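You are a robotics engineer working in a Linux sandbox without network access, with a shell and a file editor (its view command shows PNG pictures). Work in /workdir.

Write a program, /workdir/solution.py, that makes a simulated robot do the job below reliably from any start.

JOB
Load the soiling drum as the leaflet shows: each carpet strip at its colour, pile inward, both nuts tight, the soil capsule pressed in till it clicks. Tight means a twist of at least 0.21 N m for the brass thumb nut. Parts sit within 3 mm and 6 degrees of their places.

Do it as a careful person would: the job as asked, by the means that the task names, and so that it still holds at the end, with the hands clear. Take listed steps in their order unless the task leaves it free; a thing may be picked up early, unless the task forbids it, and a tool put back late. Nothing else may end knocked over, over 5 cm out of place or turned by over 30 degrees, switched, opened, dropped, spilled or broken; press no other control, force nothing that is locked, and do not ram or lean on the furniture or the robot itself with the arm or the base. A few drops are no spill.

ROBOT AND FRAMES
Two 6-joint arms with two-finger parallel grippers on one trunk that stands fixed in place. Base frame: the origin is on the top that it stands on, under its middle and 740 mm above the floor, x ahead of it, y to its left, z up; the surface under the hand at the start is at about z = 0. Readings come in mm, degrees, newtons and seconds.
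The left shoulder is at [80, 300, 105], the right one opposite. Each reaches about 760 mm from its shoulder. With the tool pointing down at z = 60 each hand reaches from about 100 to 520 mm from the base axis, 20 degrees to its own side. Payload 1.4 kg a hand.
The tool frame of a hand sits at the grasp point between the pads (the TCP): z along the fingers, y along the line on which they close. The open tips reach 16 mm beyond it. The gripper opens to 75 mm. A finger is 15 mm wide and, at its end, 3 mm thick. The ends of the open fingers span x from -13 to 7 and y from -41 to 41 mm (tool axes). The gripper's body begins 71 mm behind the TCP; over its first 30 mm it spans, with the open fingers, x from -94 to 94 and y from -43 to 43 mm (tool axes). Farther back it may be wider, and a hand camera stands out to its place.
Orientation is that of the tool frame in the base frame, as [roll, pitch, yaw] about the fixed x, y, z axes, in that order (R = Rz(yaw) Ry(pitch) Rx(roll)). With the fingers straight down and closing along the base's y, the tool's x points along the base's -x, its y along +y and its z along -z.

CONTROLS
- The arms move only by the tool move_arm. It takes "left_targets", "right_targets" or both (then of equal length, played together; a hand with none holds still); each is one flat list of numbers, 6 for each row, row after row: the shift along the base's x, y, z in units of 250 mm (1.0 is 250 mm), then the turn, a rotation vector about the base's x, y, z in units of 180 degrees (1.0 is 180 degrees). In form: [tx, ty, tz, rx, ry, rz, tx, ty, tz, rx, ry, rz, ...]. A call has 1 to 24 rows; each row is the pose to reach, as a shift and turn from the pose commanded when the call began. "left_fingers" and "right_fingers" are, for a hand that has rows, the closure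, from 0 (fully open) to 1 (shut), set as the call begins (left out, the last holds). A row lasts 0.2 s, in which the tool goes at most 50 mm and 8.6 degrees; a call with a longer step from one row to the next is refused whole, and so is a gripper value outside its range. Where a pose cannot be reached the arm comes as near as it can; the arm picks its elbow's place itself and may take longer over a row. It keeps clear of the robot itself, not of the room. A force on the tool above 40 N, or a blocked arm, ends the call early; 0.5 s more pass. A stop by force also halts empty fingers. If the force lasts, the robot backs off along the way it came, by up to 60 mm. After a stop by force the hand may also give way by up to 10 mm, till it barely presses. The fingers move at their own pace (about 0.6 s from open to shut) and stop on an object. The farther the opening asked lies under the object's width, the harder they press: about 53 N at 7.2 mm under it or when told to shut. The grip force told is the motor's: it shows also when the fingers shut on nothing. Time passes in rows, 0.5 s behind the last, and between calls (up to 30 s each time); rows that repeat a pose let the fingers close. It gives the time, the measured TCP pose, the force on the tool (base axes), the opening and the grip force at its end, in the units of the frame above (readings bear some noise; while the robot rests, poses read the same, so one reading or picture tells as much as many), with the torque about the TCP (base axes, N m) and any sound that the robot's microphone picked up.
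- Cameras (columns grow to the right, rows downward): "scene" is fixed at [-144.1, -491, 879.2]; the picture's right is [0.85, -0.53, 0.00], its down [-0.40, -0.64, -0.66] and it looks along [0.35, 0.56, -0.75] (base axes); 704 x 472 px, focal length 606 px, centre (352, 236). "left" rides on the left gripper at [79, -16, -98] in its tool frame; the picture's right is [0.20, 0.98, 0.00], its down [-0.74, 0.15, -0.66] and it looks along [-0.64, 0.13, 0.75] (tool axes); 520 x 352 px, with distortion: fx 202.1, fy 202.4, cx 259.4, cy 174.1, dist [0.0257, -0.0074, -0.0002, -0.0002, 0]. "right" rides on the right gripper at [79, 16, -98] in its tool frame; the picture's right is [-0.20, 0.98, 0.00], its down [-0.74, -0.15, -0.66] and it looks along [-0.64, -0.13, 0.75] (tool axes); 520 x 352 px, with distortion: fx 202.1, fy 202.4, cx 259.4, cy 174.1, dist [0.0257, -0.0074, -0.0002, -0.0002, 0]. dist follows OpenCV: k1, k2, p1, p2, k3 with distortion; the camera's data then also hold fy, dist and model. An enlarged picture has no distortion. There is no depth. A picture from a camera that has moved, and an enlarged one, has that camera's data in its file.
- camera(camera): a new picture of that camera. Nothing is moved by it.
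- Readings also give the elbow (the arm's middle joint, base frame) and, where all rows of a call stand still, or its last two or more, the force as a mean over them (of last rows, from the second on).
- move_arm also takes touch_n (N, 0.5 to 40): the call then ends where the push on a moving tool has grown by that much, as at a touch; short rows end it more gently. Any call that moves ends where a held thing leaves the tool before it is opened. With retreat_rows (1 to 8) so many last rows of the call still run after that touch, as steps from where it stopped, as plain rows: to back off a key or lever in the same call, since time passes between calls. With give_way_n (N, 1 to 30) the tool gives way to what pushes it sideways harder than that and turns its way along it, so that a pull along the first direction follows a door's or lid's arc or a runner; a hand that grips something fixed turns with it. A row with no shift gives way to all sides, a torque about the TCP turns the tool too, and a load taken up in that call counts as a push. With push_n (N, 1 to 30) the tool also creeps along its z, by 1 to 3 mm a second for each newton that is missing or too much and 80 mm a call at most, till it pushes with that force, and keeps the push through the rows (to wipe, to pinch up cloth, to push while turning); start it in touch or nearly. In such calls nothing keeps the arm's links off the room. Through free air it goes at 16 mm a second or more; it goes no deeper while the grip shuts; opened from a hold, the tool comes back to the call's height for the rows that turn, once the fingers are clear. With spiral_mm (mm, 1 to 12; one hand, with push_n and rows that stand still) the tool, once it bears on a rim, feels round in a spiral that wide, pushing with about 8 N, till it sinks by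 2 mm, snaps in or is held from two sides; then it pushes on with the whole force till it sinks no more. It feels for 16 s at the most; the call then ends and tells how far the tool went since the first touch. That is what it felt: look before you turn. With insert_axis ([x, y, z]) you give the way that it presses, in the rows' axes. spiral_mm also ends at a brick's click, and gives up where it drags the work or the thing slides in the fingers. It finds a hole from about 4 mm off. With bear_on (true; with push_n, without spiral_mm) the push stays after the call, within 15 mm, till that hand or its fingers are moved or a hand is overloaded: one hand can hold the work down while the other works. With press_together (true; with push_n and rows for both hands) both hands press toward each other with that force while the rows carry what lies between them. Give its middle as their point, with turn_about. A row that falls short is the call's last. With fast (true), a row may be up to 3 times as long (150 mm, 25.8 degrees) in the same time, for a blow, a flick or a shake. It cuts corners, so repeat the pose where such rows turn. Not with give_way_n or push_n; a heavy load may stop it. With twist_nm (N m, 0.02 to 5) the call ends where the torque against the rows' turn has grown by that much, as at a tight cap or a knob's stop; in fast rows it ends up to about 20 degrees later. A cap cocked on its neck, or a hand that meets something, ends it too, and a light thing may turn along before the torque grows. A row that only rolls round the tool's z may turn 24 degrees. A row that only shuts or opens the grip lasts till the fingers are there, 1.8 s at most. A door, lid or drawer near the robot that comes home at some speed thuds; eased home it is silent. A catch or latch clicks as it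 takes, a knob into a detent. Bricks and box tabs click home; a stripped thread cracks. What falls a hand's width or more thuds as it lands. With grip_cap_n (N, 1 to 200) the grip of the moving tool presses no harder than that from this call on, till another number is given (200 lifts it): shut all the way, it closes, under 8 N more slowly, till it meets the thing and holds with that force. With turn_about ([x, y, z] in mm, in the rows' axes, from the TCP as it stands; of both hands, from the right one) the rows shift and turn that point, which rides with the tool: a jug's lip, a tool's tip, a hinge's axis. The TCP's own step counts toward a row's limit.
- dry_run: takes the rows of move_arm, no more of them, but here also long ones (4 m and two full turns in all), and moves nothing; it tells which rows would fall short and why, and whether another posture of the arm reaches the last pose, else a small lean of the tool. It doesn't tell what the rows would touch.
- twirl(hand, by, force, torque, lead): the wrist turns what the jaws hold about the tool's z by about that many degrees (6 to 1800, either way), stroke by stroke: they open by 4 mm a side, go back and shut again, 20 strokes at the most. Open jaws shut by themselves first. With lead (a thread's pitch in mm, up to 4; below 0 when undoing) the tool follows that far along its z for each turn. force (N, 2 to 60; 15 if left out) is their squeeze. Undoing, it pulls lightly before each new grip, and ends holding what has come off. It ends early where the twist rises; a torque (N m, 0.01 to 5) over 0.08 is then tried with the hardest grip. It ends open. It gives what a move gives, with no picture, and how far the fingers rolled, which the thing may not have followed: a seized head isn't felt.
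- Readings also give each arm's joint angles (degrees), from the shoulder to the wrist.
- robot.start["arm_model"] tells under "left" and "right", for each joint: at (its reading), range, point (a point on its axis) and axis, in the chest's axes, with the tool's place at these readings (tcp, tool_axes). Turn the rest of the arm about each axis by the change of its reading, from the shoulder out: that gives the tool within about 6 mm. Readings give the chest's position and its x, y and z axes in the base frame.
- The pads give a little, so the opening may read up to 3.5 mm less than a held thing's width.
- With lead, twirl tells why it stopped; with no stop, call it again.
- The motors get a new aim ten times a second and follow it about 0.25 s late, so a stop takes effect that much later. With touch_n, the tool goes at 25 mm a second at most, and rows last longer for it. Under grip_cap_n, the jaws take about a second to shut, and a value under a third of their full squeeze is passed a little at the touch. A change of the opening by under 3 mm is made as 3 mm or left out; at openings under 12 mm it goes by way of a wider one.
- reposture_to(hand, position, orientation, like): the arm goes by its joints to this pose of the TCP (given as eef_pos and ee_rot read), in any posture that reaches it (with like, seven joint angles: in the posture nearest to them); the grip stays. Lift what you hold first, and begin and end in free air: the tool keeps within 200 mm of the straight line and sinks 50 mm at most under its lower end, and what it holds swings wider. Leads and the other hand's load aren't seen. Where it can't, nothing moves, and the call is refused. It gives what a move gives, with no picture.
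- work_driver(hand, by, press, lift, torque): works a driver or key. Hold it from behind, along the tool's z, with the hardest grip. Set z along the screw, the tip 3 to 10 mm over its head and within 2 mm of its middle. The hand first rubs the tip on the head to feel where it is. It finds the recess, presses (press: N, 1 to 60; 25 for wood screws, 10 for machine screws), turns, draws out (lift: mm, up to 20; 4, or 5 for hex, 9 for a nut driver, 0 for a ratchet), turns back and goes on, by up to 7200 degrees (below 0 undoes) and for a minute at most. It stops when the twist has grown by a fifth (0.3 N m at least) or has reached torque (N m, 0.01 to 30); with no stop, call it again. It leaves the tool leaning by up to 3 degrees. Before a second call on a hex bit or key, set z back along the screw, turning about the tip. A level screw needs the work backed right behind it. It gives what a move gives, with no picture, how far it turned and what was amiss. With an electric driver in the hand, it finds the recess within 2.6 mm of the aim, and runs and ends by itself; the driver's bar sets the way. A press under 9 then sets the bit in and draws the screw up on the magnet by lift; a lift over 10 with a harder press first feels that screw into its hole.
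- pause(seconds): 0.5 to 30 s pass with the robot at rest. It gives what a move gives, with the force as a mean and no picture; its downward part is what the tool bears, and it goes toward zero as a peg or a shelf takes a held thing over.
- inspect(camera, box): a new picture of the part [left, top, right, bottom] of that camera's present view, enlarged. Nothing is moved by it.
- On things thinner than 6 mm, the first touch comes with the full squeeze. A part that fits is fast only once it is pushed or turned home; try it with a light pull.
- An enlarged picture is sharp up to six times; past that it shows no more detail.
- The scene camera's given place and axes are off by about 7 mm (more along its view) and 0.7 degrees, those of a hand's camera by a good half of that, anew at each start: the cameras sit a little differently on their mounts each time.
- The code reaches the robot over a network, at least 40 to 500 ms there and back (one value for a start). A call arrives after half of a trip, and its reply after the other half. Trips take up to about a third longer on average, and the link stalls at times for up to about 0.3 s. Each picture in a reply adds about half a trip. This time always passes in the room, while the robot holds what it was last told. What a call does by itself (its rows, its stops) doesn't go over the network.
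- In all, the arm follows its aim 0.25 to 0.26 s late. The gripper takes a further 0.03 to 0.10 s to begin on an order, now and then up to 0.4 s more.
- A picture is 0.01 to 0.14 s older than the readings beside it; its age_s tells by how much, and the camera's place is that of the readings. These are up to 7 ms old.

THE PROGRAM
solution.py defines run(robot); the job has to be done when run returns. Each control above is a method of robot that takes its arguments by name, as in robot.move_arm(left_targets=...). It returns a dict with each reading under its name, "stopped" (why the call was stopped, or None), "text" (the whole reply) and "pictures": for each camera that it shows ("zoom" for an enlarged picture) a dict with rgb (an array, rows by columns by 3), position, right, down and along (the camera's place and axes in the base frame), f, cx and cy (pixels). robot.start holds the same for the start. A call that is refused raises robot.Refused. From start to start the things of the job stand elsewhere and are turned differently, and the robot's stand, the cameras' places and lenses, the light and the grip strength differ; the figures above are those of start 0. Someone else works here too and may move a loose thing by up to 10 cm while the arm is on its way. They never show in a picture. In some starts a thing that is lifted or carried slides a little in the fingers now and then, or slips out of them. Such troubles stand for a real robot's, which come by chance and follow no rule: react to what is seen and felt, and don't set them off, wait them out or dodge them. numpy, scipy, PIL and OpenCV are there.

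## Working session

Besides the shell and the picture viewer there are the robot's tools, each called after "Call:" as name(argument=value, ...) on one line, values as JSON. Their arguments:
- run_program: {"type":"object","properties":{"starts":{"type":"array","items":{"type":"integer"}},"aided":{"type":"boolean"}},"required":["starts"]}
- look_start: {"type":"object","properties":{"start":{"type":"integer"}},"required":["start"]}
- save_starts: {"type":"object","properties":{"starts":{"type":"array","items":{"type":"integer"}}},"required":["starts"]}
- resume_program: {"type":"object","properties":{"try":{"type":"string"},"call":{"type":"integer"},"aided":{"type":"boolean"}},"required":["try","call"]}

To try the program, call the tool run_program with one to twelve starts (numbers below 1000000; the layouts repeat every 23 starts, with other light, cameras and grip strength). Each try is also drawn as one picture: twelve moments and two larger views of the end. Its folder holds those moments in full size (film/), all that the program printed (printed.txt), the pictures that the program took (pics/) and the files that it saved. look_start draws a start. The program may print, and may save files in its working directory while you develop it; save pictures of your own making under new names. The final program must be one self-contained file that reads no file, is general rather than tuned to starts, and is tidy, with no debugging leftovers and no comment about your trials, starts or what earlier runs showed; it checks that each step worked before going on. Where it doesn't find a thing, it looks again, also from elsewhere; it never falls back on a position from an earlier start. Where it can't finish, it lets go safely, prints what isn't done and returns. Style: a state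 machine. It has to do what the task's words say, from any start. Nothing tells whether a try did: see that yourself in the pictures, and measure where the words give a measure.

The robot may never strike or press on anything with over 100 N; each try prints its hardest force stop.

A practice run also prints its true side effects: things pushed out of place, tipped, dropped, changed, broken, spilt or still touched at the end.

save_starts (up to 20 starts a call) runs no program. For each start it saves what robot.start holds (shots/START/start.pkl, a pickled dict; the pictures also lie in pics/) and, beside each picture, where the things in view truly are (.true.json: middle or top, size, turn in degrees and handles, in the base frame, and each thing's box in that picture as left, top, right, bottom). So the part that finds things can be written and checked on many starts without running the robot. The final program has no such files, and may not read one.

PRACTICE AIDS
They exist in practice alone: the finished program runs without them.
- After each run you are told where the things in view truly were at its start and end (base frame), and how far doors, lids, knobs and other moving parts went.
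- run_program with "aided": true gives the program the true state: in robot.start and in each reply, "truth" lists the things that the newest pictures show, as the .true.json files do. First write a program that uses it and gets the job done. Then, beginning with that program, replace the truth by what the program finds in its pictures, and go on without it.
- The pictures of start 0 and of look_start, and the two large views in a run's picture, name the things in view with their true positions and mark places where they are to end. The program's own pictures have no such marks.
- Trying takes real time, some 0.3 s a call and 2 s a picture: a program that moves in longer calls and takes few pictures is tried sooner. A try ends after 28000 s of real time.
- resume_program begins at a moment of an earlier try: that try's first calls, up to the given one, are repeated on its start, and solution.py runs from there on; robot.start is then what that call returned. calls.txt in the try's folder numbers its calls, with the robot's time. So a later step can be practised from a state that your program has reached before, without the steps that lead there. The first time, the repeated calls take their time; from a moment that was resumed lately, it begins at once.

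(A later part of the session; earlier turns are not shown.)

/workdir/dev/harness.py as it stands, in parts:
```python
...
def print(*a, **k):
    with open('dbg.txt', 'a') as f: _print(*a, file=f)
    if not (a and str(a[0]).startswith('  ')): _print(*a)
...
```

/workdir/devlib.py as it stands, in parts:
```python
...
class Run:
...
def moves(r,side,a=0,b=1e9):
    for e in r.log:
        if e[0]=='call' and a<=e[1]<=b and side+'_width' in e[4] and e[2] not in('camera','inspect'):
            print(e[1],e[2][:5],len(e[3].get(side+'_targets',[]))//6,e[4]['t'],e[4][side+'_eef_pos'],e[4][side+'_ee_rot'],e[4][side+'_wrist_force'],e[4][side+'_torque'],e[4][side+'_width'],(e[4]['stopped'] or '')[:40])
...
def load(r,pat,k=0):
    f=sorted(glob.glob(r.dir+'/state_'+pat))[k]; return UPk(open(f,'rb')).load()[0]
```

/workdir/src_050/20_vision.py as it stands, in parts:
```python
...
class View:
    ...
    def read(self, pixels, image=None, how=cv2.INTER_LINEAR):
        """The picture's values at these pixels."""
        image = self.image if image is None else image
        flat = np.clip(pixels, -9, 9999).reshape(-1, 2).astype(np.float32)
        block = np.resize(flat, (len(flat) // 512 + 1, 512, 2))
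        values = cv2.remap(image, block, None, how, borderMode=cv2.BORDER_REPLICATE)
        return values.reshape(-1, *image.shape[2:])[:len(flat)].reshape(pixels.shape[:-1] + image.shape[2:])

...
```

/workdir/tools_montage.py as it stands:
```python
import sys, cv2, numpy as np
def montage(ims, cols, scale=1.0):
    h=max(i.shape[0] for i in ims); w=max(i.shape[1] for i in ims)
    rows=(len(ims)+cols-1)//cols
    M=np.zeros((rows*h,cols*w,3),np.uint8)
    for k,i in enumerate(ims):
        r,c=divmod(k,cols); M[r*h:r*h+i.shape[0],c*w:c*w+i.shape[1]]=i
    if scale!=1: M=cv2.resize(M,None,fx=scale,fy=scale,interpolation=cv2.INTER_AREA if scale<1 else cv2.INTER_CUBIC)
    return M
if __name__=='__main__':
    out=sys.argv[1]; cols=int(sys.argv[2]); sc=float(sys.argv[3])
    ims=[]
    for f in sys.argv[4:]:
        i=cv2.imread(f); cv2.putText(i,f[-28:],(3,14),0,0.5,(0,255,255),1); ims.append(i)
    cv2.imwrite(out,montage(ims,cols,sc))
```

```bash
cd /workdir && cat src/40_arm.py
```

```text
# ---------------------------------------------------------------- arms

JOINTS = [0, 1, 3, 4, 5, 6]
FULL_OPENING = 75.0
FINGERTIP = 16.0
SAFE_Z = 160.0


def rodrigues(axis, angles):
    """Rotations about one axis, one for each angle."""
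    K = np.cross(np.eye(3), axis)
    a = np.radians(angles)[:, None, None]
    return np.eye(3) + np.sin(a) * K + (1 - np.cos(a)) * (K @ K)


class Chain:
    """An arm's kinematics as the robot tells them."""

    def __init__(self, model, chest):
        self.home = np.array(model["at"])[JOINTS]
        self.limits = np.array(model["range"])[JOINTS]
        self.points = np.array(model["point"])[JOINTS] + chest
        self.axes = unit(np.array(model["axis"])[JOINTS])
        self.tool = pose(np.array(model["tcp"]) + chest, turn_of(np.array(model["tool_axes"]).T))

    def forward(self, q):
        """Tool poses and Jacobians for rows of joint angles."""
        T = np.tile(np.eye(4), (len(q), 1, 1))
        axes, points = [], []
        for i, (axis, point) in enumerate(zip(self.axes, self.points)):
            axes.append(T[:, :3, :3] @ axis)
            points.append(T[:, :3, :3] @ point + T[:, :3, 3])
            link = np.tile(np.eye(4), (len(q), 1, 1))
            link[:, :3, :3] = rodrigues(axis, q[:, i] - self.home[i])
            link[:, :3, 3] = point - link[:, :3, :3] @ point
            T = T @ link
        T = T @ self.tool
        axes, points = np.stack(axes, 2), np.stack(points, 2)
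        return T, np.concatenate([np.radians(np.cross(axes, T[:, :3, 3:] - points, axis=1)), axes], 1)

    def solve(self, target, q, forward=None):
        """Joint angles for a pose, searched from q, or None."""
        for _ in range(30):
            T, J = (a[0] for a in (forward or self.forward)(q[None]))
            error = gap(T, target)
            if np.abs(error).max() < 0.01:
                return q
            step = np.linalg.solve(J.T @ J + 1e-3 * np.eye(6), J.T @ error)
            q = q + step * min(1, 25 / np.abs(step).max())
        return None


class Arm:
    """One arm. Its poses are true ones: the readings corrected by what its camera has seen."""

    # Spread of the error terms: joint offsets, stand, tool offset, camera turn, sag and play.
    SPREAD = np.r_[[2.0] * 6, [15.0] * 3, [1.2] * 3, [1.2] * 3, [0.5] * 3, [0.3] * 4, [0.15] * 6]

    def __init__(self, rig, side):
        self.rig, self.side = rig, side
        start = rig.reply
        self.chain = Chain(start["arm_model"][side], np.array(start["chest position"]))
        self.root = self.chain.points[0] * (1, 1, 0)
        self.terms = np.zeros(len(self.SPREAD))
        self.sightings = []
        self.fix = np.eye(4)
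        self.play = np.zeros(6)
        self.load_width = 0.0
        self.q = self.chain.home
        self.update()
        self.optics = start["pictures"][side]
        self.mount = inv(self.reading) @ View(self.optics).T

    # ---- readings and the error model

    def update(self):
        reply = self.rig.reply
        turn = Rotation.from_euler("xyz", reply[self.side + "_ee_rot"], degrees=True)
        self.reading = pose(reply[self.side + "_eef_pos"], turn.as_rotvec(degrees=True))
        q = np.array(reply[self.side + "_joint angles"])[JOINTS]
        refined = self.chain.solve(self.reading, q)
        q = q if refined is None else refined
        self.play = np.clip(self.play + (q - self.q) / 0.15, -1, 1)
        self.q = q
        self.width = reply[self.side + "_width"]
        self.force = np.array(reply[self.side + "_wrist_force"])

    def model(self, q, play=0.0, terms=None):
        """True tool poses, and Jacobians, for rows of joint readings."""
        terms = self.terms if terms is None else terms
        J = self.chain.forward(q)[1]
        sag = J[:, 2] * np.r_[0, terms[18:22], 0]
        T = self.chain.forward(q + terms[:6] + sag + terms[22:] * play)[0]
        stand = pose(self.root + terms[6:9], terms[9:12]) @ pose(-self.root)
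        return stand @ T @ pose(terms[12:15]), J

    def lens(self, terms=None):
        """The camera's pose in the tool frame."""
        turn = (self.terms if terms is None else terms)[15:18]
        return pose((6, 0, 5), turn) @ pose((-6, 0, -5)) @ self.mount

    @property
    def foot(self):
        return self.root + self.terms[6:9] * (1, 1, 0)

    @property
    def tool(self):
        return self.fix @ self.model(self.q[None], self.play)[0][0]

    @property
    def camera(self):
        return self.tool @ self.lens()

    def sighted(self, camera, learn):
        """Take the camera's true pose, as found from the drum, for this posture."""
        if learn and all(np.abs(self.q - q).max() > 3 for q, _, _ in self.sightings):
            self.sightings.append((self.q, self.play, camera))
            self.calibrate()
        self.fix = camera @ inv(self.model(self.q[None], self.play)[0][0] @ self.lens())

    def calibrate(self):
        q, play, cameras = (np.array(a) for a in zip(*self.sightings))
        focus = inv(self.mount) @ at(z=50)

        def misfit(terms):
            off = inv(cameras @ focus) @ self.model(q, play, terms)[0] @ self.lens(terms) @ focus
            turn = Rotation.from_matrix(off[:, :3, :3]).as_rotvec(degrees=True)
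            error = np.c_[off[:, :3, 3] / 0.4, turn / 0.2]
            return np.r_[(error / (1 + (error / 4) ** 2) ** 0.25).ravel(), terms / self.SPREAD]

        self.terms = least_squares(misfit, self.terms, x_scale=self.SPREAD, max_nfev=8).x

    # ---- planning

    def joints_for(self, target, margin=2.5, near=None):
        """The joint readings at which the tool truly has this pose, or None."""
        if near is None:
            near = self.chain.home.copy()
            azimuth = bearing(target[:3, 3] - self.foot)
            near[0] += azimuth * self.chain.axes[0, 2]
            near[5] += wrap(bearing(-target[:3, 0]) - azimuth) * np.sign(self.chain.axes[5, 2])
        q = self.chain.solve(inv(self.fix) @ target, near, self.model)
        low, high = self.chain.limits.T
        return q if q is not None and (q > low + margin).all() and (q < high - margin).all() else None

    def reaches(self, *targets, margin=2.5):
        return all(self.joints_for(T, margin) is not None for T in targets)

    def azimuth(self, point):
        return bearing(np.asarray(point) - self.foot)

    def leaned(self, point, yaw, lean):
        """The pose at point with the fingers down, turned by yaw, leaning away from the shoulder."""
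        return pose(point, -lean * heading(self.azimuth(point) + 90)) @ rz(yaw) @ FINGERS_DOWN

    def station(self, inward, radius, z, lean):
        """A pose at this radius from the foot, swung toward the other arm by inward."""
        yaw = -inward * np.sign(self.foot[1])
        return self.leaned(self.foot + radius * heading(yaw) + UP * z, yaw, lean)

    def eased(self, T, pivot=None, margin=3.0):
        """T with as little extra lean, about the pivot, as the wrist needs."""
        pivot = T[:3, 3] if pivot is None else pivot
        for lean in [*range(8), *range(8, 61, 3)]:
            leaning = pose(pivot, -lean * heading(self.azimuth(pivot) + 90)) @ pose(-pivot) @ T
            if self.reaches(leaning, margin=margin):
                return leaning
        raise OutOfReach("a place is out of the %s arm's reach" % self.side)

    def raised(self, T, z):
        return self.eased(at(z=z - T[2, 3]) @ T)

    def drawn_in(self, radius):
        """The tool's pose, brought in to this distance from the foot."""
        out = (self.tool[:3, 3] - self.foot) * (1, 1, 0)
        return self.eased(pose(unit(out) * min(0, radius - norm(out))) @ self.tool)

    def comes_down_to(self, T):
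        """Whether the tool can come straight down to this pose, keeping its lean for the last part."""
        if not self.reaches(T, at(z=18) @ T, margin=3):
            return False
        try:
            return all(tilt_of(self.raised(T, z)) < 60 for z in (T[2, 3] + 55, SAFE_Z + 10))
        except OutOfReach:
            return False

    def keeps_clear(self, T):
        """Whether the robot lets this arm come near its own body as far as this pose needs, and a little more."""
        goals = [self.joints_for(P, 0.0) for P in (self.raised(T, SAFE_Z), at(z=20) @ T, T)]
        if any(q is None for q in goals):
            return False
        path = list(self.chain.forward(np.vstack([np.linspace(self.q, goals[0], 5), goals[1:]]))[0])
        path += [at(x, y, -5) @ path[-1] for x, y in grid((-4, 4), (-4, 4))]
        text = self.rig.ask("dry_run", **self.targets([gap(self.reading, P) for P in path[1:]]))["text"]
        short = re.search(r"short: row ([\d, ]+)", text)
        return short is None or max(map(int, re.findall(r"\d+", short[1]))) < 5

    # ---- moving

    def targets(self, rows):
        return {self.side + "_targets": (np.asarray(rows, float) / ([250.0] * 3 + [180.0] * 3)).ravel().tolist()}

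    def send(self, rows, **options):
        """Play rows of shifts and turns, counted from the present command."""
        reply = self.rig.call("move_arm", **self.targets(rows), **options)
        if self.load_width and (self.width < self.load_width or "left the tool" in (reply["stopped"] or "")):
            self.load_width = 0.0
            raise Trouble("it slipped out of the hand")
        return reply

    def push(self, step):
        """Move the command on by this step, wherever the hand is held up. True if nothing stopped the arm."""
        shares = np.linspace(0, 1, int(norm(step) / 20) + 3)[1:]
        return not self.send([np.r_[step * share, 0, 0, 0] for share in [*shares, 1]])["stopped"]

    def follow(self, joints, **options):
        """Pass through these joint readings. True if nothing stopped the arm."""
        path = self.chain.forward(np.array(joints))[0]
        origin = self.chain.forward(self.q[None])[0][0]
        for first in range(0, len(path), 23):
            part = path[first:first + 23]
            if self.send([gap(origin, T) for T in [*part, part[-1]]], **options)["stopped"]:
                return False
            origin = part[-1]
        return True

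    def travel(self, *targets, stride=38.0):
        """Swing by the joints through these poses."""
        joints, q = [], self.q
        for target in targets:
            goal = self.joints_for(target, 0.0)
            if goal is None:
                raise OutOfReach("a pose is out of the %s arm's reach" % self.side)
            fine = np.linspace(q, goal, 41)
            path = self.chain.forward(fine)[0]
            steps = np.array([gap(a, b) for a, b in zip(path, path[1:])])
            pace = np.maximum(norm(steps[:, :3], axis=1) / stride, norm(steps[:, 3:], axis=1) / 7.5).max()
            joints += list(np.linspace(q, goal, int(pace * 40) + 2)[1:])
            q = goal
        far = norm(gap(self.tool, targets[-1])[:3]) > 100
        if not self.follow(joints) or norm(gap(self.tool, targets[-1])[:3]) > 30:
            raise Trouble("the %s arm was stopped on its way" % self.side)
        if far:
            self.fix = np.eye(4)

    def glide(self, target, stride=15.0, **options):
        """Go to a pose in a straight line. True if nothing stopped the arm."""
        now = self.fix @ self.model(self.q[None])[0][0]
        step = gap(self.tool, target)
        count = int(max(norm(step[:3]) / stride, norm(step[3:]) / 5)) + 1
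        joints = [self.q]
        for i in range(1, count + 1):
            joints.append(self.joints_for(nudged(now, step * i / count), -1.0, joints[-1]))
            if joints[-1] is None:
                raise OutOfReach("a line is out of the %s arm's reach" % self.side)
        return self.follow(joints[1:], **options)

    def settle(self, target, within=1.0, tries=4):
        """Glide to a pose and take out what friction leaves. Returns how far the command ran ahead of the hand."""
        start, asked = self.tool, np.zeros(6)
        for i in range(tries):
            error = gap(self.tool, target)
            if norm(error[:3]) < within and norm(error[3:]) < 0.6 * within:
                break
            step = error * (0.75 if i else 1.0)
            asked += step
            if not self.glide(nudged(self.tool, step)):
                raise Trouble("the %s hand met something" % self.side)
        return asked - gap(start, self.tool)

    def lower(self, target, stride=5.0, touch=8.0):
        """Go down to a pose, ready to meet something. Returns how far the hand stays above it."""
        for attempt in range(4):
            before = self.tool[2, 3]
            # The joints' friction can pass for a touch, but then the hand gets further at the next attempt.
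            if self.glide(target, stride, touch_n=touch) or (attempt and before - self.tool[2, 3] < 2):
                break
            if self.tool[2, 3] - target[2, 3] < 2:
                break
        return self.tool[2, 3] - target[2, 3]

    def lift(self, height):
        """Go straight up, leaning only as far as the wrist needs."""
        try:
            self.glide(self.eased(at(z=height) @ self.tool, margin=0.5), 20)
        except OutOfReach:
            self.push(UP * height)

    def rise(self, z=SAFE_Z):
        """Go straight up to at least this height."""
        for _ in range(3):
            if self.tool[2, 3] < z - 7:
                self.lift(z - self.tool[2, 3])

    def stir(self, radius, press):
        """Bear down by press and circle ever wider, so that what is held finds its hole."""
        rows = [np.r_[radius * (0.35 + 0.65 * k / 21) * heading(48 * k) - UP * press, 0, 0, 0] for k in range(22)]
        self.send(rows + [(0, 0, -press, 0, 0, 0)] * 2)

    def shift(self, step, **options):
        return self.glide(nudged(self.tool, np.r_[step, 0, 0, 0]), **options)

    def roll(self, angle, stride=22.0, **options):
        """Turn about the tool's z, clockwise seen from behind. Returns how far the hand turned."""
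        count, before = int(abs(angle) / stride) + 1, self.reading
        steps = [*range(1, count + 1), count]
        self.send([np.r_[0, 0, 0, before[:3, 2] * angle * i / count] for i in steps], **options)
        return wrap(bearing((inv(before) @ self.reading)[:3, 0]) - angle / 2) + angle / 2

    def grip(self, opening, force=200.0):
        self.load_width = 0.0
        closure = float(np.clip(1 - opening / FULL_OPENING, 0, 1))
        self.send(np.zeros((5, 6)), grip_cap_n=force, **{self.side + "_fingers": closure})
        return self.width

    # ---- looking

    def look(self, points=None, most=4.0):
        """A picture of the hand's camera, enlarged round these points if there are any."""
        plain = View(self.optics, self.camera)
        if points is not None:
            pixels = np.clip(plain.project(points), 0, plain.size)
            low, high = pixels.min(0), pixels.max(0)
            zoom = min(most, (plain.size / (high - low + 1)).min())
            if zoom > 1.2:
                half = plain.size / zoom / 2
                middle = np.clip((low + high) / 2, half, plain.size - half)
                box = np.round(np.r_[middle - half, middle + half]).astype(int).tolist()
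                return View(self.rig.ask("inspect", camera=self.side, box=box)["pictures"]["zoom"], plain.T)
        return View(self.rig.ask("camera", camera=self.side)["pictures"][self.side], plain.T)

    def find_fingers(self):
        """Measure where the camera sits from the outline of the fingertips. True if they were seen."""
        sights = []
        for opening in (20, FULL_OPENING):
            shape = finger_shape(self.grip(opening))
            view = self.look(apply(self.tool, grid((6,), (-60, 60), (-25, 20))))
            view.T = self.mount
            sights.append((view, shape))
        start = search(*sights[0], around(np.eye(4), 1.5, 9, 9, 9), 1.5)
        fit = Fit(sights, np.eye(4), (5, 5, 5, 0.5, 0.5, 0.5), (3, 2, 1, 0.5, 0.3), start)
        dbg('fingers', self.side, P6(fit.T), fit.share)
        if fit.share > 0.7:
            self.mount = inv(fit.T) @ self.mount
        return fit.share > 0.7


class Rig:
    """The robot: its calls and its arms."""

    def __init__(self, robot):
        self.robot = robot
        self.reply = robot.start
        self.left, self.right = Arm(self, "left"), Arm(self, "right")

    def ask(self, name, **arguments):
        try:
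            return getattr(self.robot, name)(**arguments)
        except self.robot.Refused as refusal:
            raise Trouble("%s was refused: %s" % (name, refusal))

    def call(self, name, **arguments):
        self.reply = self.ask(name, **arguments)
        self.left.update()
        self.right.update()
        return self.reply
```

```bash
cd /workdir && cat devlib.py | head -70; cat dev/harness.py
```

```text
import glob, pickle, sys, os
def source(parts=None):
    return '\n\n'.join(open(f).read() for f in sorted(glob.glob('/workdir/src/[0-9]*.py')))
exec(compile(source(),'core','exec'),globals())
np.set_printoptions(precision=2,suppress=True,linewidth=170)
from tools_montage import montage
def save(path,rgb): cv2.imwrite(path,np.ascontiguousarray(np.clip(rgb,0,255).astype(np.uint8)[...,::-1]))
def draw(view,outline=None,sc=2,col=(0,255,0),im=None,gain=1,pts=None):
    if im is None: im=cv2.resize(np.clip(view.image*gain,0,255).astype(np.uint8),None,fx=sc,fy=sc,interpolation=cv2.INTER_CUBIC)
    P=outline[:,:3] if outline is not None else pts
    if P is not None:
      for u in view.project(P):
        if np.abs(u).max()<2000: cv2.circle(im,tuple(np.round(((u+.5)*sc-.5)*16).astype(int)),14,col,-1,cv2.LINE_AA,4)
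    return im
def show(view,shape,T,**k): return draw(view,placed(T,shape(apply(inv(T),view.eye))),**k)
class Run:
    def __init__(s,name):
        s.dir=glob.glob('/workdir/runs/'+name+'*')[0]; s.log=pickle.load(open(s.dir+'/log.pkl','rb'))
        s.meta={e[1]:e for e in s.log if e[0]=='view'}
        files=sorted(f for f in glob.glob(s.dir+'/pics/*.png') if not os.path.basename(f).startswith('000'))
        ns=[e[1] for e in s.log if e[0]=='call' and e[2] in('camera','inspect')]
        s.files=dict(zip(ns[::-1],files[::-1]))
    def rgb(s,n): return cv2.imread(s.files[n])[...,::-1]
    def view(s,n):
        v=s._view(n); v.n=n; return v
    def _view(s,n):
        e=s.meta[n]; return View(dict(e[3],rgb=s.rgb(n)),e[2])
    def reply(s,n): return [e for e in s.log if e[0]=='call' and e[1]<=n and 'left_width' in e[4]][-1][4]
def dbg(*a): print(*a)
def P6(T): return np.r_[T[:3, 3], turn_of(T)]
def label(im,t):
    im=np.ascontiguousarray(im); cv2.putText(im,str(t),(3,14),0,0.5,(255,255,0),1); return im
def ov(r,n,k=0):
    f=sorted(glob.glob(r.dir+'/ov_%04d*'%n))
    return label(cv2.imread(f[k])[...,::-1] if f else r.rgb(n),n)
def sheet(ims,cols=2,size=(520,352),path='v/a.png'):
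    ims=[cv2.resize(np.ascontiguousarray(np.clip(i,0,255).astype(np.uint8)),size) for i in ims]
    while len(ims)%cols: ims.append(np.zeros_like(ims[0]))
    save(path,np.vstack([np.hstack(ims[i:i+cols]) for i in range(0,len(ims),cols)]))
def moves(r,side,a=0,b=1e9):
    for e in r.log:
        if e[0]=='call' and a<=e[1]<=b and side+'_width' in e[4] and e[2] not in('camera','inspect'):
            print(e[1],e[2][:5],len(e[3].get(side+'_targets',[]))//6,e[4]['t'],e[4][side+'_eef_pos'],e[4][side+'_ee_rot'],e[4][side+'_wrist_force'],e[4][side+'_torque'],e[4][side+'_width'],(e[4]['stopped'] or '')[:40])
def fitdims(vs,mk,p0,T,reach=(4,2,1,.6,.4),spread=(10,10,.1,.3,.3,30),each=True,prior=.05):
    """each view gets its own xy shift; dims are shared"""
    p=np.array(p0,float); n=len(p); Ts=[T]*len(vs) if not isinstance(T,list) else list(T)
    for r in reach:
        for it in range(2):
            D=[]
            for i,v in enumerate(vs):
                f=Fit([(v,mk(p))],Ts[i],spread,(r,),contrast=5); Ts[i]=f.T
                eye=apply(inv(f.T),v.eye)
                D.append((eye,)+v.edges(placed(f.T,mk(p)(eye)),max(1.5,r*v.scale(f.T[:3,3])),5)+(f.share,))
            def res(q):
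                return np.concatenate([((v.project(apply(Ts[i]@at(*q[n+2*i:n+2*i+2]),mk(q[:n])(d[0])[d[2],:3]))-d[3][d[2]])*d[4][d[2]]).sum(1) for i,(v,d) in enumerate(zip(vs,D))]+[(q[:n]-p0)*prior])
            q=least_squares(res,np.r_[p,np.zeros(2*len(vs))],loss='cauchy',f_scale=1).x; p=q[:n]; Ts=[Ts[i]@at(*q[n+2*i:n+2*i+2]) for i in range(len(vs))]
    print(p,[round(d[5],2) for d in D]); [print('   ',P6(t)) for t in Ts]
    return [show(v,mk(p),t,sc=1) for v,t in zip(vs,Ts)]
def fits(r,n): return [e for e in r.log if e[0]=='fit' and n in e[2]]
class UPk(pickle.Unpickler):
    def persistent_load(s,i): return None if i=='robot' else globals()[i[2:]]
def load(r,pat,k=0):
    f=sorted(glob.glob(r.dir+'/state_'+pat))[k]; return UPk(open(f,'rb')).load()[0]
# ---- dev harness
import pickle as _pk, io as _io, os as _os, time as _tm, types as _ty, traceback as _tb
np.set_printoptions(precision=2, suppress=True, linewidth=200)
_D = dict(n=0, log=[], ov=0, overlays=True)
_print = print
def print(*a, **k):
    with open('dbg.txt', 'a') as f: _print(*a, file=f)
    if not (a and str(a[0]).startswith('  ')): _print(*a)
class _Proxy:
    def __init__(s, r): s._r = r; s.start = r.start; s.Refused = r.Refused
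    def __getattr__(s, name):
        f = getattr(s._r, name)
        def g(**kw):
            try:
                out = f(**kw)
            except s.Refused as e:
                print('   [%d] REFUSED' % _D['n'], name, e); raise
            _D['n'] += 1
            if 't' in out: _D['t'] = out['t']
            if 'truth' in out: _D['truth'] = out['truth']
            _D['log'].append(('call', _D['n'], name, kw, {k: v for k, v in out.items() if k != 'pictures'}))
            for p in out.get('pictures', {}).values(): p['n'] = _D['n']
            if out.get('stopped'): print('   [%d] stopped:' % _D['n'], out['stopped'])
            if name in ('twirl',): print('   [%d]' % _D['n'], {k: v for k, v in out.items() if k not in _D['keys']})
            else:
                for k in out:
                    if k not in _D['keys'] and name not in ('camera', 'inspect'): print('   [%d] %s: %s' % (_D['n'], k, out[k]))
            return out
        return g
def dbg(*a): print('  [%d %.0fs]' % (_D['n'], _D.get('t', 0)), *a)
def P6(T): return np.r_[T[:3, 3], turn_of(T)]
_vi = View.__init__
def _vinit(s, picture, T=None):
    _vi(s, picture, T); s.n = picture.get('n', 0)
    if s.n: _D['log'].append(('view', s.n, s.T.copy(), {k: v for k, v in picture.items() if k != 'rgb'}))
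View.__init__ = _vinit
_fi = Fit.__init__
def _finit(s, sights, guess, *a, **k):
    _fi(s, sights, guess, *a, **k)
    _D['log'].append(('fit', _D['n'], [v.n for v, _ in sights], guess, s.T, s.hits, s.share))
    if _D['overlays']:
        v, shape = sights[-1]
        im = np.clip(v.image, 0, 255).astype(np.uint8)[..., ::-1].copy()
        for T, col in ((guess, (255, 0, 255)), (s.T, (0, 255, 0))):
            for u in v.project(placed(T, shape(apply(inv(T), v.eye)))[:, :3]):
                if np.abs(u).max() < 2000: cv2.circle(im, tuple(int(x) for x in np.round(u * 16)), 12, col, -1, cv2.LINE_AA, 4)
        cv2.putText(im, '%d %.2f' % (s.hits, s.share), (3, 345), 0, 0.5, (0, 255, 255), 1)
        _D['ov'] += 1
        cv2.imwrite('ov_%04d_%04d.jpg' % (v.n, _D['ov']), im, [1, 88])
Fit.__init__ = _finit
class _PK(_pk.Pickler):
    def persistent_id(s, o):
        if isinstance(o, _Proxy): return 'robot'
        if isinstance(o, (type, _ty.FunctionType)) and globals().get(o.__name__) is o: return 'g:' + o.__name__
class _UP(_pk.Unpickler):
    def persistent_load(s, i): return _D['robot'] if i == 'robot' else globals()[i[2:]]
def snap(job, tag=''):
    with open('state_%04d_%s.pkl' % (_D['n'], tag), 'wb') as f: _PK(f).dump((job, _D['n'], _D['keys']))
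_run = run
def run(robot):
    r = _D['robot'] = _Proxy(robot); _D['keys'] = set(robot.start) | {'left_mean force', 'right_mean force', "left joints allow a turn about the tool's z of", "right joints allow a turn about the tool's z of", 'stopped', 'text', 'pictures', 'truth'}
    if 'truth' in robot.start: _D['truth'] = robot.start['truth']
    t0 = _tm.time()
    try:
        if RESUME:
            job, _D['n'], _D['keys'] = _UP(open(RESUME, 'rb')).load()
        else:
            job = Job(r)
        main(job)
    except Exception:
        print(_tb.format_exc())
    finally:
        _pk.dump(_D['log'], open('log.pkl', 'wb'))
        print('real %.0f s cpu %.0f s calls %d robot %.0f s' % (_tm.time() - t0, _tm.process_time(), _D['n'], _D.get('t', 0)))
```

```bash
cd /workdir && cat > v/slips.py <<'E'
from devlib import *
for name in ('048_start165','048_start313','048_start18'):
    r=Run(name)
    calls=[e for e in r.log if e[0]=='call']
    for i,e in enumerate(calls):
        if 'left the tool' in str(e[4].get('stopped')) or 'left the tool' in str(e[4].get('text')):
            print(name,e[1],e[4]['stopped'])
            side='left' if 'left_targets' in e[3] else 'right'
            moves(r,side,e[1]-7,e[1]+1)
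E
python3 -c "exec(open('v/slips.py').read())"; for s in 165 313 18; do echo == $s; grep -v "stopped\|every row\|would fall\|stops so far" runs/048_start$s/dbg.txt | grep -A14 -B6 "slipped" | cut -c1-170; done
```

```text
048_start165 261 stopped in row 5 (left hand): the held thing left the tool; the commanded pose is now the measured one
254 move_ 3 357.9 [378.4, 480.0, 45.5] [-177.0, 2.2, 161.5] [-0.4, -0.7, 0.3] [0.0, -0.01, 0.0] 33.6 
256 move_ 2 359.1 [377.1, 481.1, 34.6] [-176.7, 2.7, 161.6] [-0.4, 0.7, 0.5] [0.01, -0.04, 0.01] 33.6 
257 move_ 5 360.7 [377.5, 482.3, 19.8] [-176.9, 2.4, 161.5] [0.0, 0.7, -0.3] [0.02, 0.01, 0.02] 33.6 
258 move_ 2 361.6 [376.7, 480.9, 18.8] [-176.7, 2.2, 161.5] [0.2, -0.4, -0.1] [-0.01, 0.01, -0.02] 33.6 
259 move_ 5 363.4 [376.6, 481.3, 18.8] [-176.8, 2.2, 161.5] [-0.4, -0.4, 0.4] [0.01, -0.08, 0.08] 8.3 
260 move_ 2 364.4 [372.7, 479.5, 28.6] [-176.0, 1.5, 161.6] [0.6, 0.2, -1.3] [-0.02, 0.04, 0.0] 8.3 
261 move_ 9 366.5 [376.9, 481.7, 107.0] [-179.4, 4.4, 161.4] [0.1, 0.3, 0.6] [-0.04, 0.01, 0.0] 0.0 stopped in row 5 (left hand): the held t
262 pause 0 367.5 [376.9, 481.7, 107.0] [-179.4, 4.4, 161.4] [0.8, 0.9, 0.3] [-0.01, 0.01, -0.03] 0.0 
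048_start313 270 stopped in row 5 (left hand): the held thing left the tool; the commanded pose is now the measured one
263 move_ 2 375.6 [415.5, 453.1, 35.7] [178.8, -1.9, -134.6] [-0.5, 1.0, 0.9] [-0.01, 0.02, -0.02] 34.2 
264 move_ 2 376.6 [415.3, 453.3, 35.7] [178.8, -1.9, -134.6] [0.0, -0.3, -0.4] [-0.01, -0.01, -0.01] 34.2 
265 move_ 4 378.0 [416.3, 454.2, 23.1] [178.8, -1.7, -134.5] [0.5, 1.1, 0.0] [-0.01, 0.02, -0.02] 34.2 
266 move_ 2 379.1 [415.7, 453.4, 19.4] [178.9, -1.8, -134.9] [2.5, 0.7, -0.3] [-0.05, 0.0, -0.03] 34.2 
267 move_ 2 380.1 [414.4, 454.0, 19.6] [178.8, -1.9, -134.7] [0.9, -1.4, -0.1] [-0.01, -0.02, 0.0] 34.2 
268 move_ 5 381.9 [413.8, 453.8, 19.7] [178.7, -2.1, -134.7] [0.0, -0.8, -0.1] [-0.04, -0.04, -0.01] 8.3 
269 move_ 2 382.9 [414.3, 453.4, 32.8] [178.6, -2.5, -134.7] [-2.2, -1.7, -1.5] [-0.02, -0.05, -0.04] 8.3 
270 move_ 9 384.3 [416.3, 453.1, 107.8] [-178.8, 4.5, -134.8] [0.1, 0.3, -2.2] [-0.02, -0.06, -0.01] 0.0 stopped in row 5 (left hand): the held t
271 pause 0 385.4 [416.1, 453.4, 107.4] [-178.7, 4.4, -134.7] [-0.1, -0.8, 0.2] [-0.01, 0.0, -0.01] 0.0 
048_start18 331 stopped in row 4 (right hand): the held thing left the tool; the commanded pose is now the measured one
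324 move_ 5 504.8 [370.9, -139.8, 30.4] [179.8, 22.6, -141.6] [0.6, 0.4, -0.1] [0.01, 0.02, -0.02] 56.0 
325 move_ 5 506.8 [371.4, -140.9, 30.5] [179.9, 22.5, -142.1] [0.3, 0.4, 1.1] [-0.01, 0.16, 0.01] 35.2 
326 move_ 2 507.9 [364.2, -145.0, 36.3] [179.4, 19.9, -142.2] [-0.6, -0.6, -3.4] [-0.02, 0.01, -0.02] 35.2 
328 move_ 0 512.6 [364.4, -144.9, 36.5] [179.4, 20.0, -142.2] [0.1, -0.4, -3.7] [-0.01, -0.01, -0.02] 35.2 
329 move_ 0 514.3 [364.5, -144.9, 36.6] [179.4, 20.0, -142.2] [0.7, 0.3, -3.6] [0.0, 0.02, 0.01] 35.2 
331 move_ 8 516.2 [372.9, -141.3, 118.8] [179.9, 22.1, -142.1] [-1.1, -0.3, -2.0] [0.01, -0.03, 0.0] 0.0 stopped in row 4 (right hand): the held 
332 pause 0 517.5 [372.7, -141.1, 118.5] [179.9, 22.1, -142.1] [-0.2, 0.1, 0.5] [0.01, 0.0, -0.01] 0.0 
== 165
  [249 350s] grasp left False [370.56 468.88  19.48] -19.817770015983285 0.0
  [249 350s] == pick seal ring
  [253 356s] fit seal ring [395.49 538.18   0.83  -0.23  -0.14  -0.  ] [-0.24 -0.56  0.83] 97 0.81
  [255 358s] fit seal ring [395.12 538.8    1.03  -0.11  -0.18  -0.  ] [-0.37  0.61  1.04] 83 0.69
  [259 363s] take seal ring 8.3 [-0.48  0.65 -0.28 -0.08  0.22 -0.05]
  [260 364s] == place seal ring
seal ring, place: it slipped out of the hand
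  [261 366s] == recover seal ring
  [264 370s] == check seal ring
  [268 376s] drum left [-0.48 -0.52 -0.54  0.04  0.09 -0.11] 302 0.81
  [268 376s] check [ 5.1  12.21 -0.93 -0.65  1.2   0.  ] 0.11666666666666667
seal ring, check: it is not in its place
  [268 376s] == mend seal ring
  [268 376s] == find seal ring
  [272 382s] fit seal ring [395.09 527.69   0.01   0.27  -0.38   0.  ] [-0.08 -0.21  0.01] 112 0.93
  [274 382s] grasp left False [351.45 467.62  20.01] -36.00275889277483 0.0
  [274 382s] == pick seal ring
  [278 389s] fit seal ring [394.22 527.72   0.72  -0.22   0.02  -0.  ] [-0.87  0.03  0.72] 94 0.78
  [280 390s] fit seal ring [394.4  527.94   0.98  -0.05  -0.19  -0.  ] [0.18 0.21 0.98] 88 0.73
  [285 396s] take seal ring 9.3 [-0.18  0.35 -1.13  0.04  0.18  0.02]
  [286 398s] == place seal ring
== 313
  [256 365s] grasp left False [404.53 470.19  19.97] 45.593933193715415 0.0
  [256 365s] == pick seal ring
  [260 373s] fit seal ring [351.82 521.04   1.41  -0.1   -0.06  -0.  ] [ 0.33 -1.1   1.41] 88 0.73
  [262 374s] fit seal ring [351.8  520.82   1.47   0.24  -0.1   -0.  ] [-0.02 -0.22  1.47] 82 0.68
  [268 382s] take seal ring 8.3 [-1.54 -0.69 -1.53 -0.14  0.38 -0.16]
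  [269 383s] == place seal ring
seal ring, place: it slipped out of the hand
  [270 384s] == recover seal ring
  [273 388s] == check seal ring
  [277 395s] drum left [-1.04  1.22 -0.92  0.31  0.1  -0.05] 278 0.75
  [277 395s] check [ 3.43 12.26 -0.61  0.45 -0.07 -0.  ] 0.1
seal ring, check: it is not in its place
  [277 395s] == mend seal ring
  [277 395s] == find seal ring
  [281 401s] fit seal ring [358.44 522.89   1.06   0.22  -0.23   0.  ] [-0.98 -0.99  1.06] 110 0.92
  [284 401s] grasp left False [301.62 475.09  21.06] -49.92589401878784 0.0
  [284 401s] == pick seal ring
  [288 409s] fit seal ring [359.12 523.09   1.28  -0.12   0.08  -0.  ] [0.68 0.2  1.28] 90 0.75
  [290 410s] fit seal ring [359.4  523.04   1.05  -0.02   0.    -0.  ] [ 0.28 -0.06  1.05] 84 0.7
  [293 415s] take seal ring 9.7 [-0.17  0.26 -1.21  0.05  0.04 -0.01]
  [294 416s] == place seal ring
== 18
  [322 502s] fit lid [ 387.36 -142.81   -0.34   -0.25    0.69    3.32] [ 0.78  0.6  -0.19] 143 0.71 1.0
  [325 507s] take lid 35.2 [ 0.65 -0.46  0.46 -0.08  0.05 -0.22]
  [326 508s] == place lid
  [327 508s] held right [ 0.3  -0.01 -1.18  0.01  0.45  0.6 ] 0.68 35.2
  [327 508s]    at [  70.78 -248.56    4.16   -1.21    2.86    1.5 ]
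  [330 514s] drum left [ 0.05  0.22 -0.17  0.04 -0.02 -0.25] 184 0.86
lid, place: it slipped out of the hand
  [331 516s] == recover lid
  [334 521s] == check lid
  [337 525s] drum left [ 0.24  0.19 -0.08 -0.01 -0.    0.08] 185 0.86
  [337 525s] check [ 0.    0.07 -2.08  1.59  1.09 -0.  ] 0.2571428571428571
lid, check: it is not in its place
  [337 525s] == mend lid
  [337 525s] == find lid
  [342 534s] fit lid [ 380.67 -148.68    1.6    -0.23    0.62    5.17] [-4.97  0.13  1.6 ] 166 0.83 1.0
  [343 534s] grasp right False [ 377.68 -152.78   34.67] 53.92584816441321 25.000000000000004
  [343 534s] == pick lid
  [347 541s] fit lid [ 381.72 -148.98   -0.07   -0.22    0.51    5.17] [ 1.02 -0.39 -1.67] 142 0.79 1.0
  [349 542s] fit lid [ 382.31 -148.53   -0.2    -0.21    0.76    5.07] [ 0.63  0.39 -0.12] 148 0.73 1.0
  [354 550s] take lid 35.5 [-1.27 -0.65 -1.98 -0.08  0.26 -0.08]
  [355 551s] == place lid
```

```bash
cd /workdir && cat > v/slips.py <<'E'
from devlib import *
import glob,os
for d in sorted(glob.glob('runs/0[234]*_start*')):
    if not os.path.exists(d+'/log.pkl'): continue
    name=os.path.basename(d)
    if name[:3] in ('049',): continue
    try: log=pickle.load(open(d+'/log.pkl','rb'))
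    except Exception as e: continue
    calls=[e for e in log if e[0]=='call']
    last=None
    for i,e in enumerate(calls):
        if 'left the tool' in str(e[4].get('stopped')):
            side='left' if 'left_targets' in e[3] else 'right'
            prev=[c for c in calls[:i] if side+'_width' in c[4]]
            g=[c for c in prev if side+'_fingers' in c[3]]
            g=g[-1] if g else None
            print(name,e[1],e[4]['stopped'][:18],'rows',len(e[3].get(side+'_targets',[]))//6,'w',prev[-1][4][side+'_width'] if prev else None,'at',e[4][side+'_eef_pos'],'from',prev[-1][4][side+'_eef_pos'] if prev else None,'gripped at',g and g[4][side+'_eef_pos'],'dt',g and round(e[4]['t']-g[4]['t'],1), e[4].get('heard'))
E
python3 -c "exec(open('v/slips.py').read())"; grep -n "move_arm\|pause" runs/038_start165/calls.txt | sed -n 60,64p; sed -n 1,5p runs/038_start165/calls.txt; grep -c . runs/038_start165/calls.txt; grep "stopped\|left the" runs/0{38,51}_start*/calls.txt | grep "left the" | cut -c1-200
```

```text
035_start119 138 stopped in row 7 ( rows 12 w 9.6 at [381.4, 277.6, 218.2] from [406.7, 375.9, 178.1] gripped at [405.0, 375.8, 90.8] dt 6.1 thud
042_start147 408 stopped in row 2 ( rows 2 w 41.2 at [288.6, 98.5, 66.3] from [292.2, 95.9, 61.9] gripped at [292.2, 95.9, 61.9] dt 2.9 None
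042_start147 432 stopped in row 2 ( rows 2 w 42.2 at [281.5, 91.8, 62.9] from [285.6, 93.6, 61.1] gripped at [291.7, 96.1, 59.5] dt 8.5 None
048_start165 261 stopped in row 5 ( rows 9 w 8.3 at [376.9, 481.7, 107.0] from [372.7, 479.5, 28.6] gripped at [376.6, 481.3, 18.8] dt 3.1 None
048_start18 331 stopped in row 4 ( rows 8 w 35.2 at [372.9, -141.3, 118.8] from [364.5, -144.9, 36.6] gripped at [371.4, -140.9, 30.5] dt 9.4 None
048_start313 270 stopped in row 5 ( rows 9 w 8.3 at [416.3, 453.1, 107.8] from [414.3, 453.4, 32.8] gripped at [413.8, 453.8, 19.7] dt 2.4 None
85:85 133.6 s move_arm
86:86 134.6 s move_arm
87:87 135.5 s move_arm
88:88 136.5 s move_arm
89:89 138.3 s move_arm
1 1.4 s move_arm
2 3.4 s move_arm
3 4.8 s move_arm
4 6.7 s move_arm
5 9.7 s move_arm
300
```

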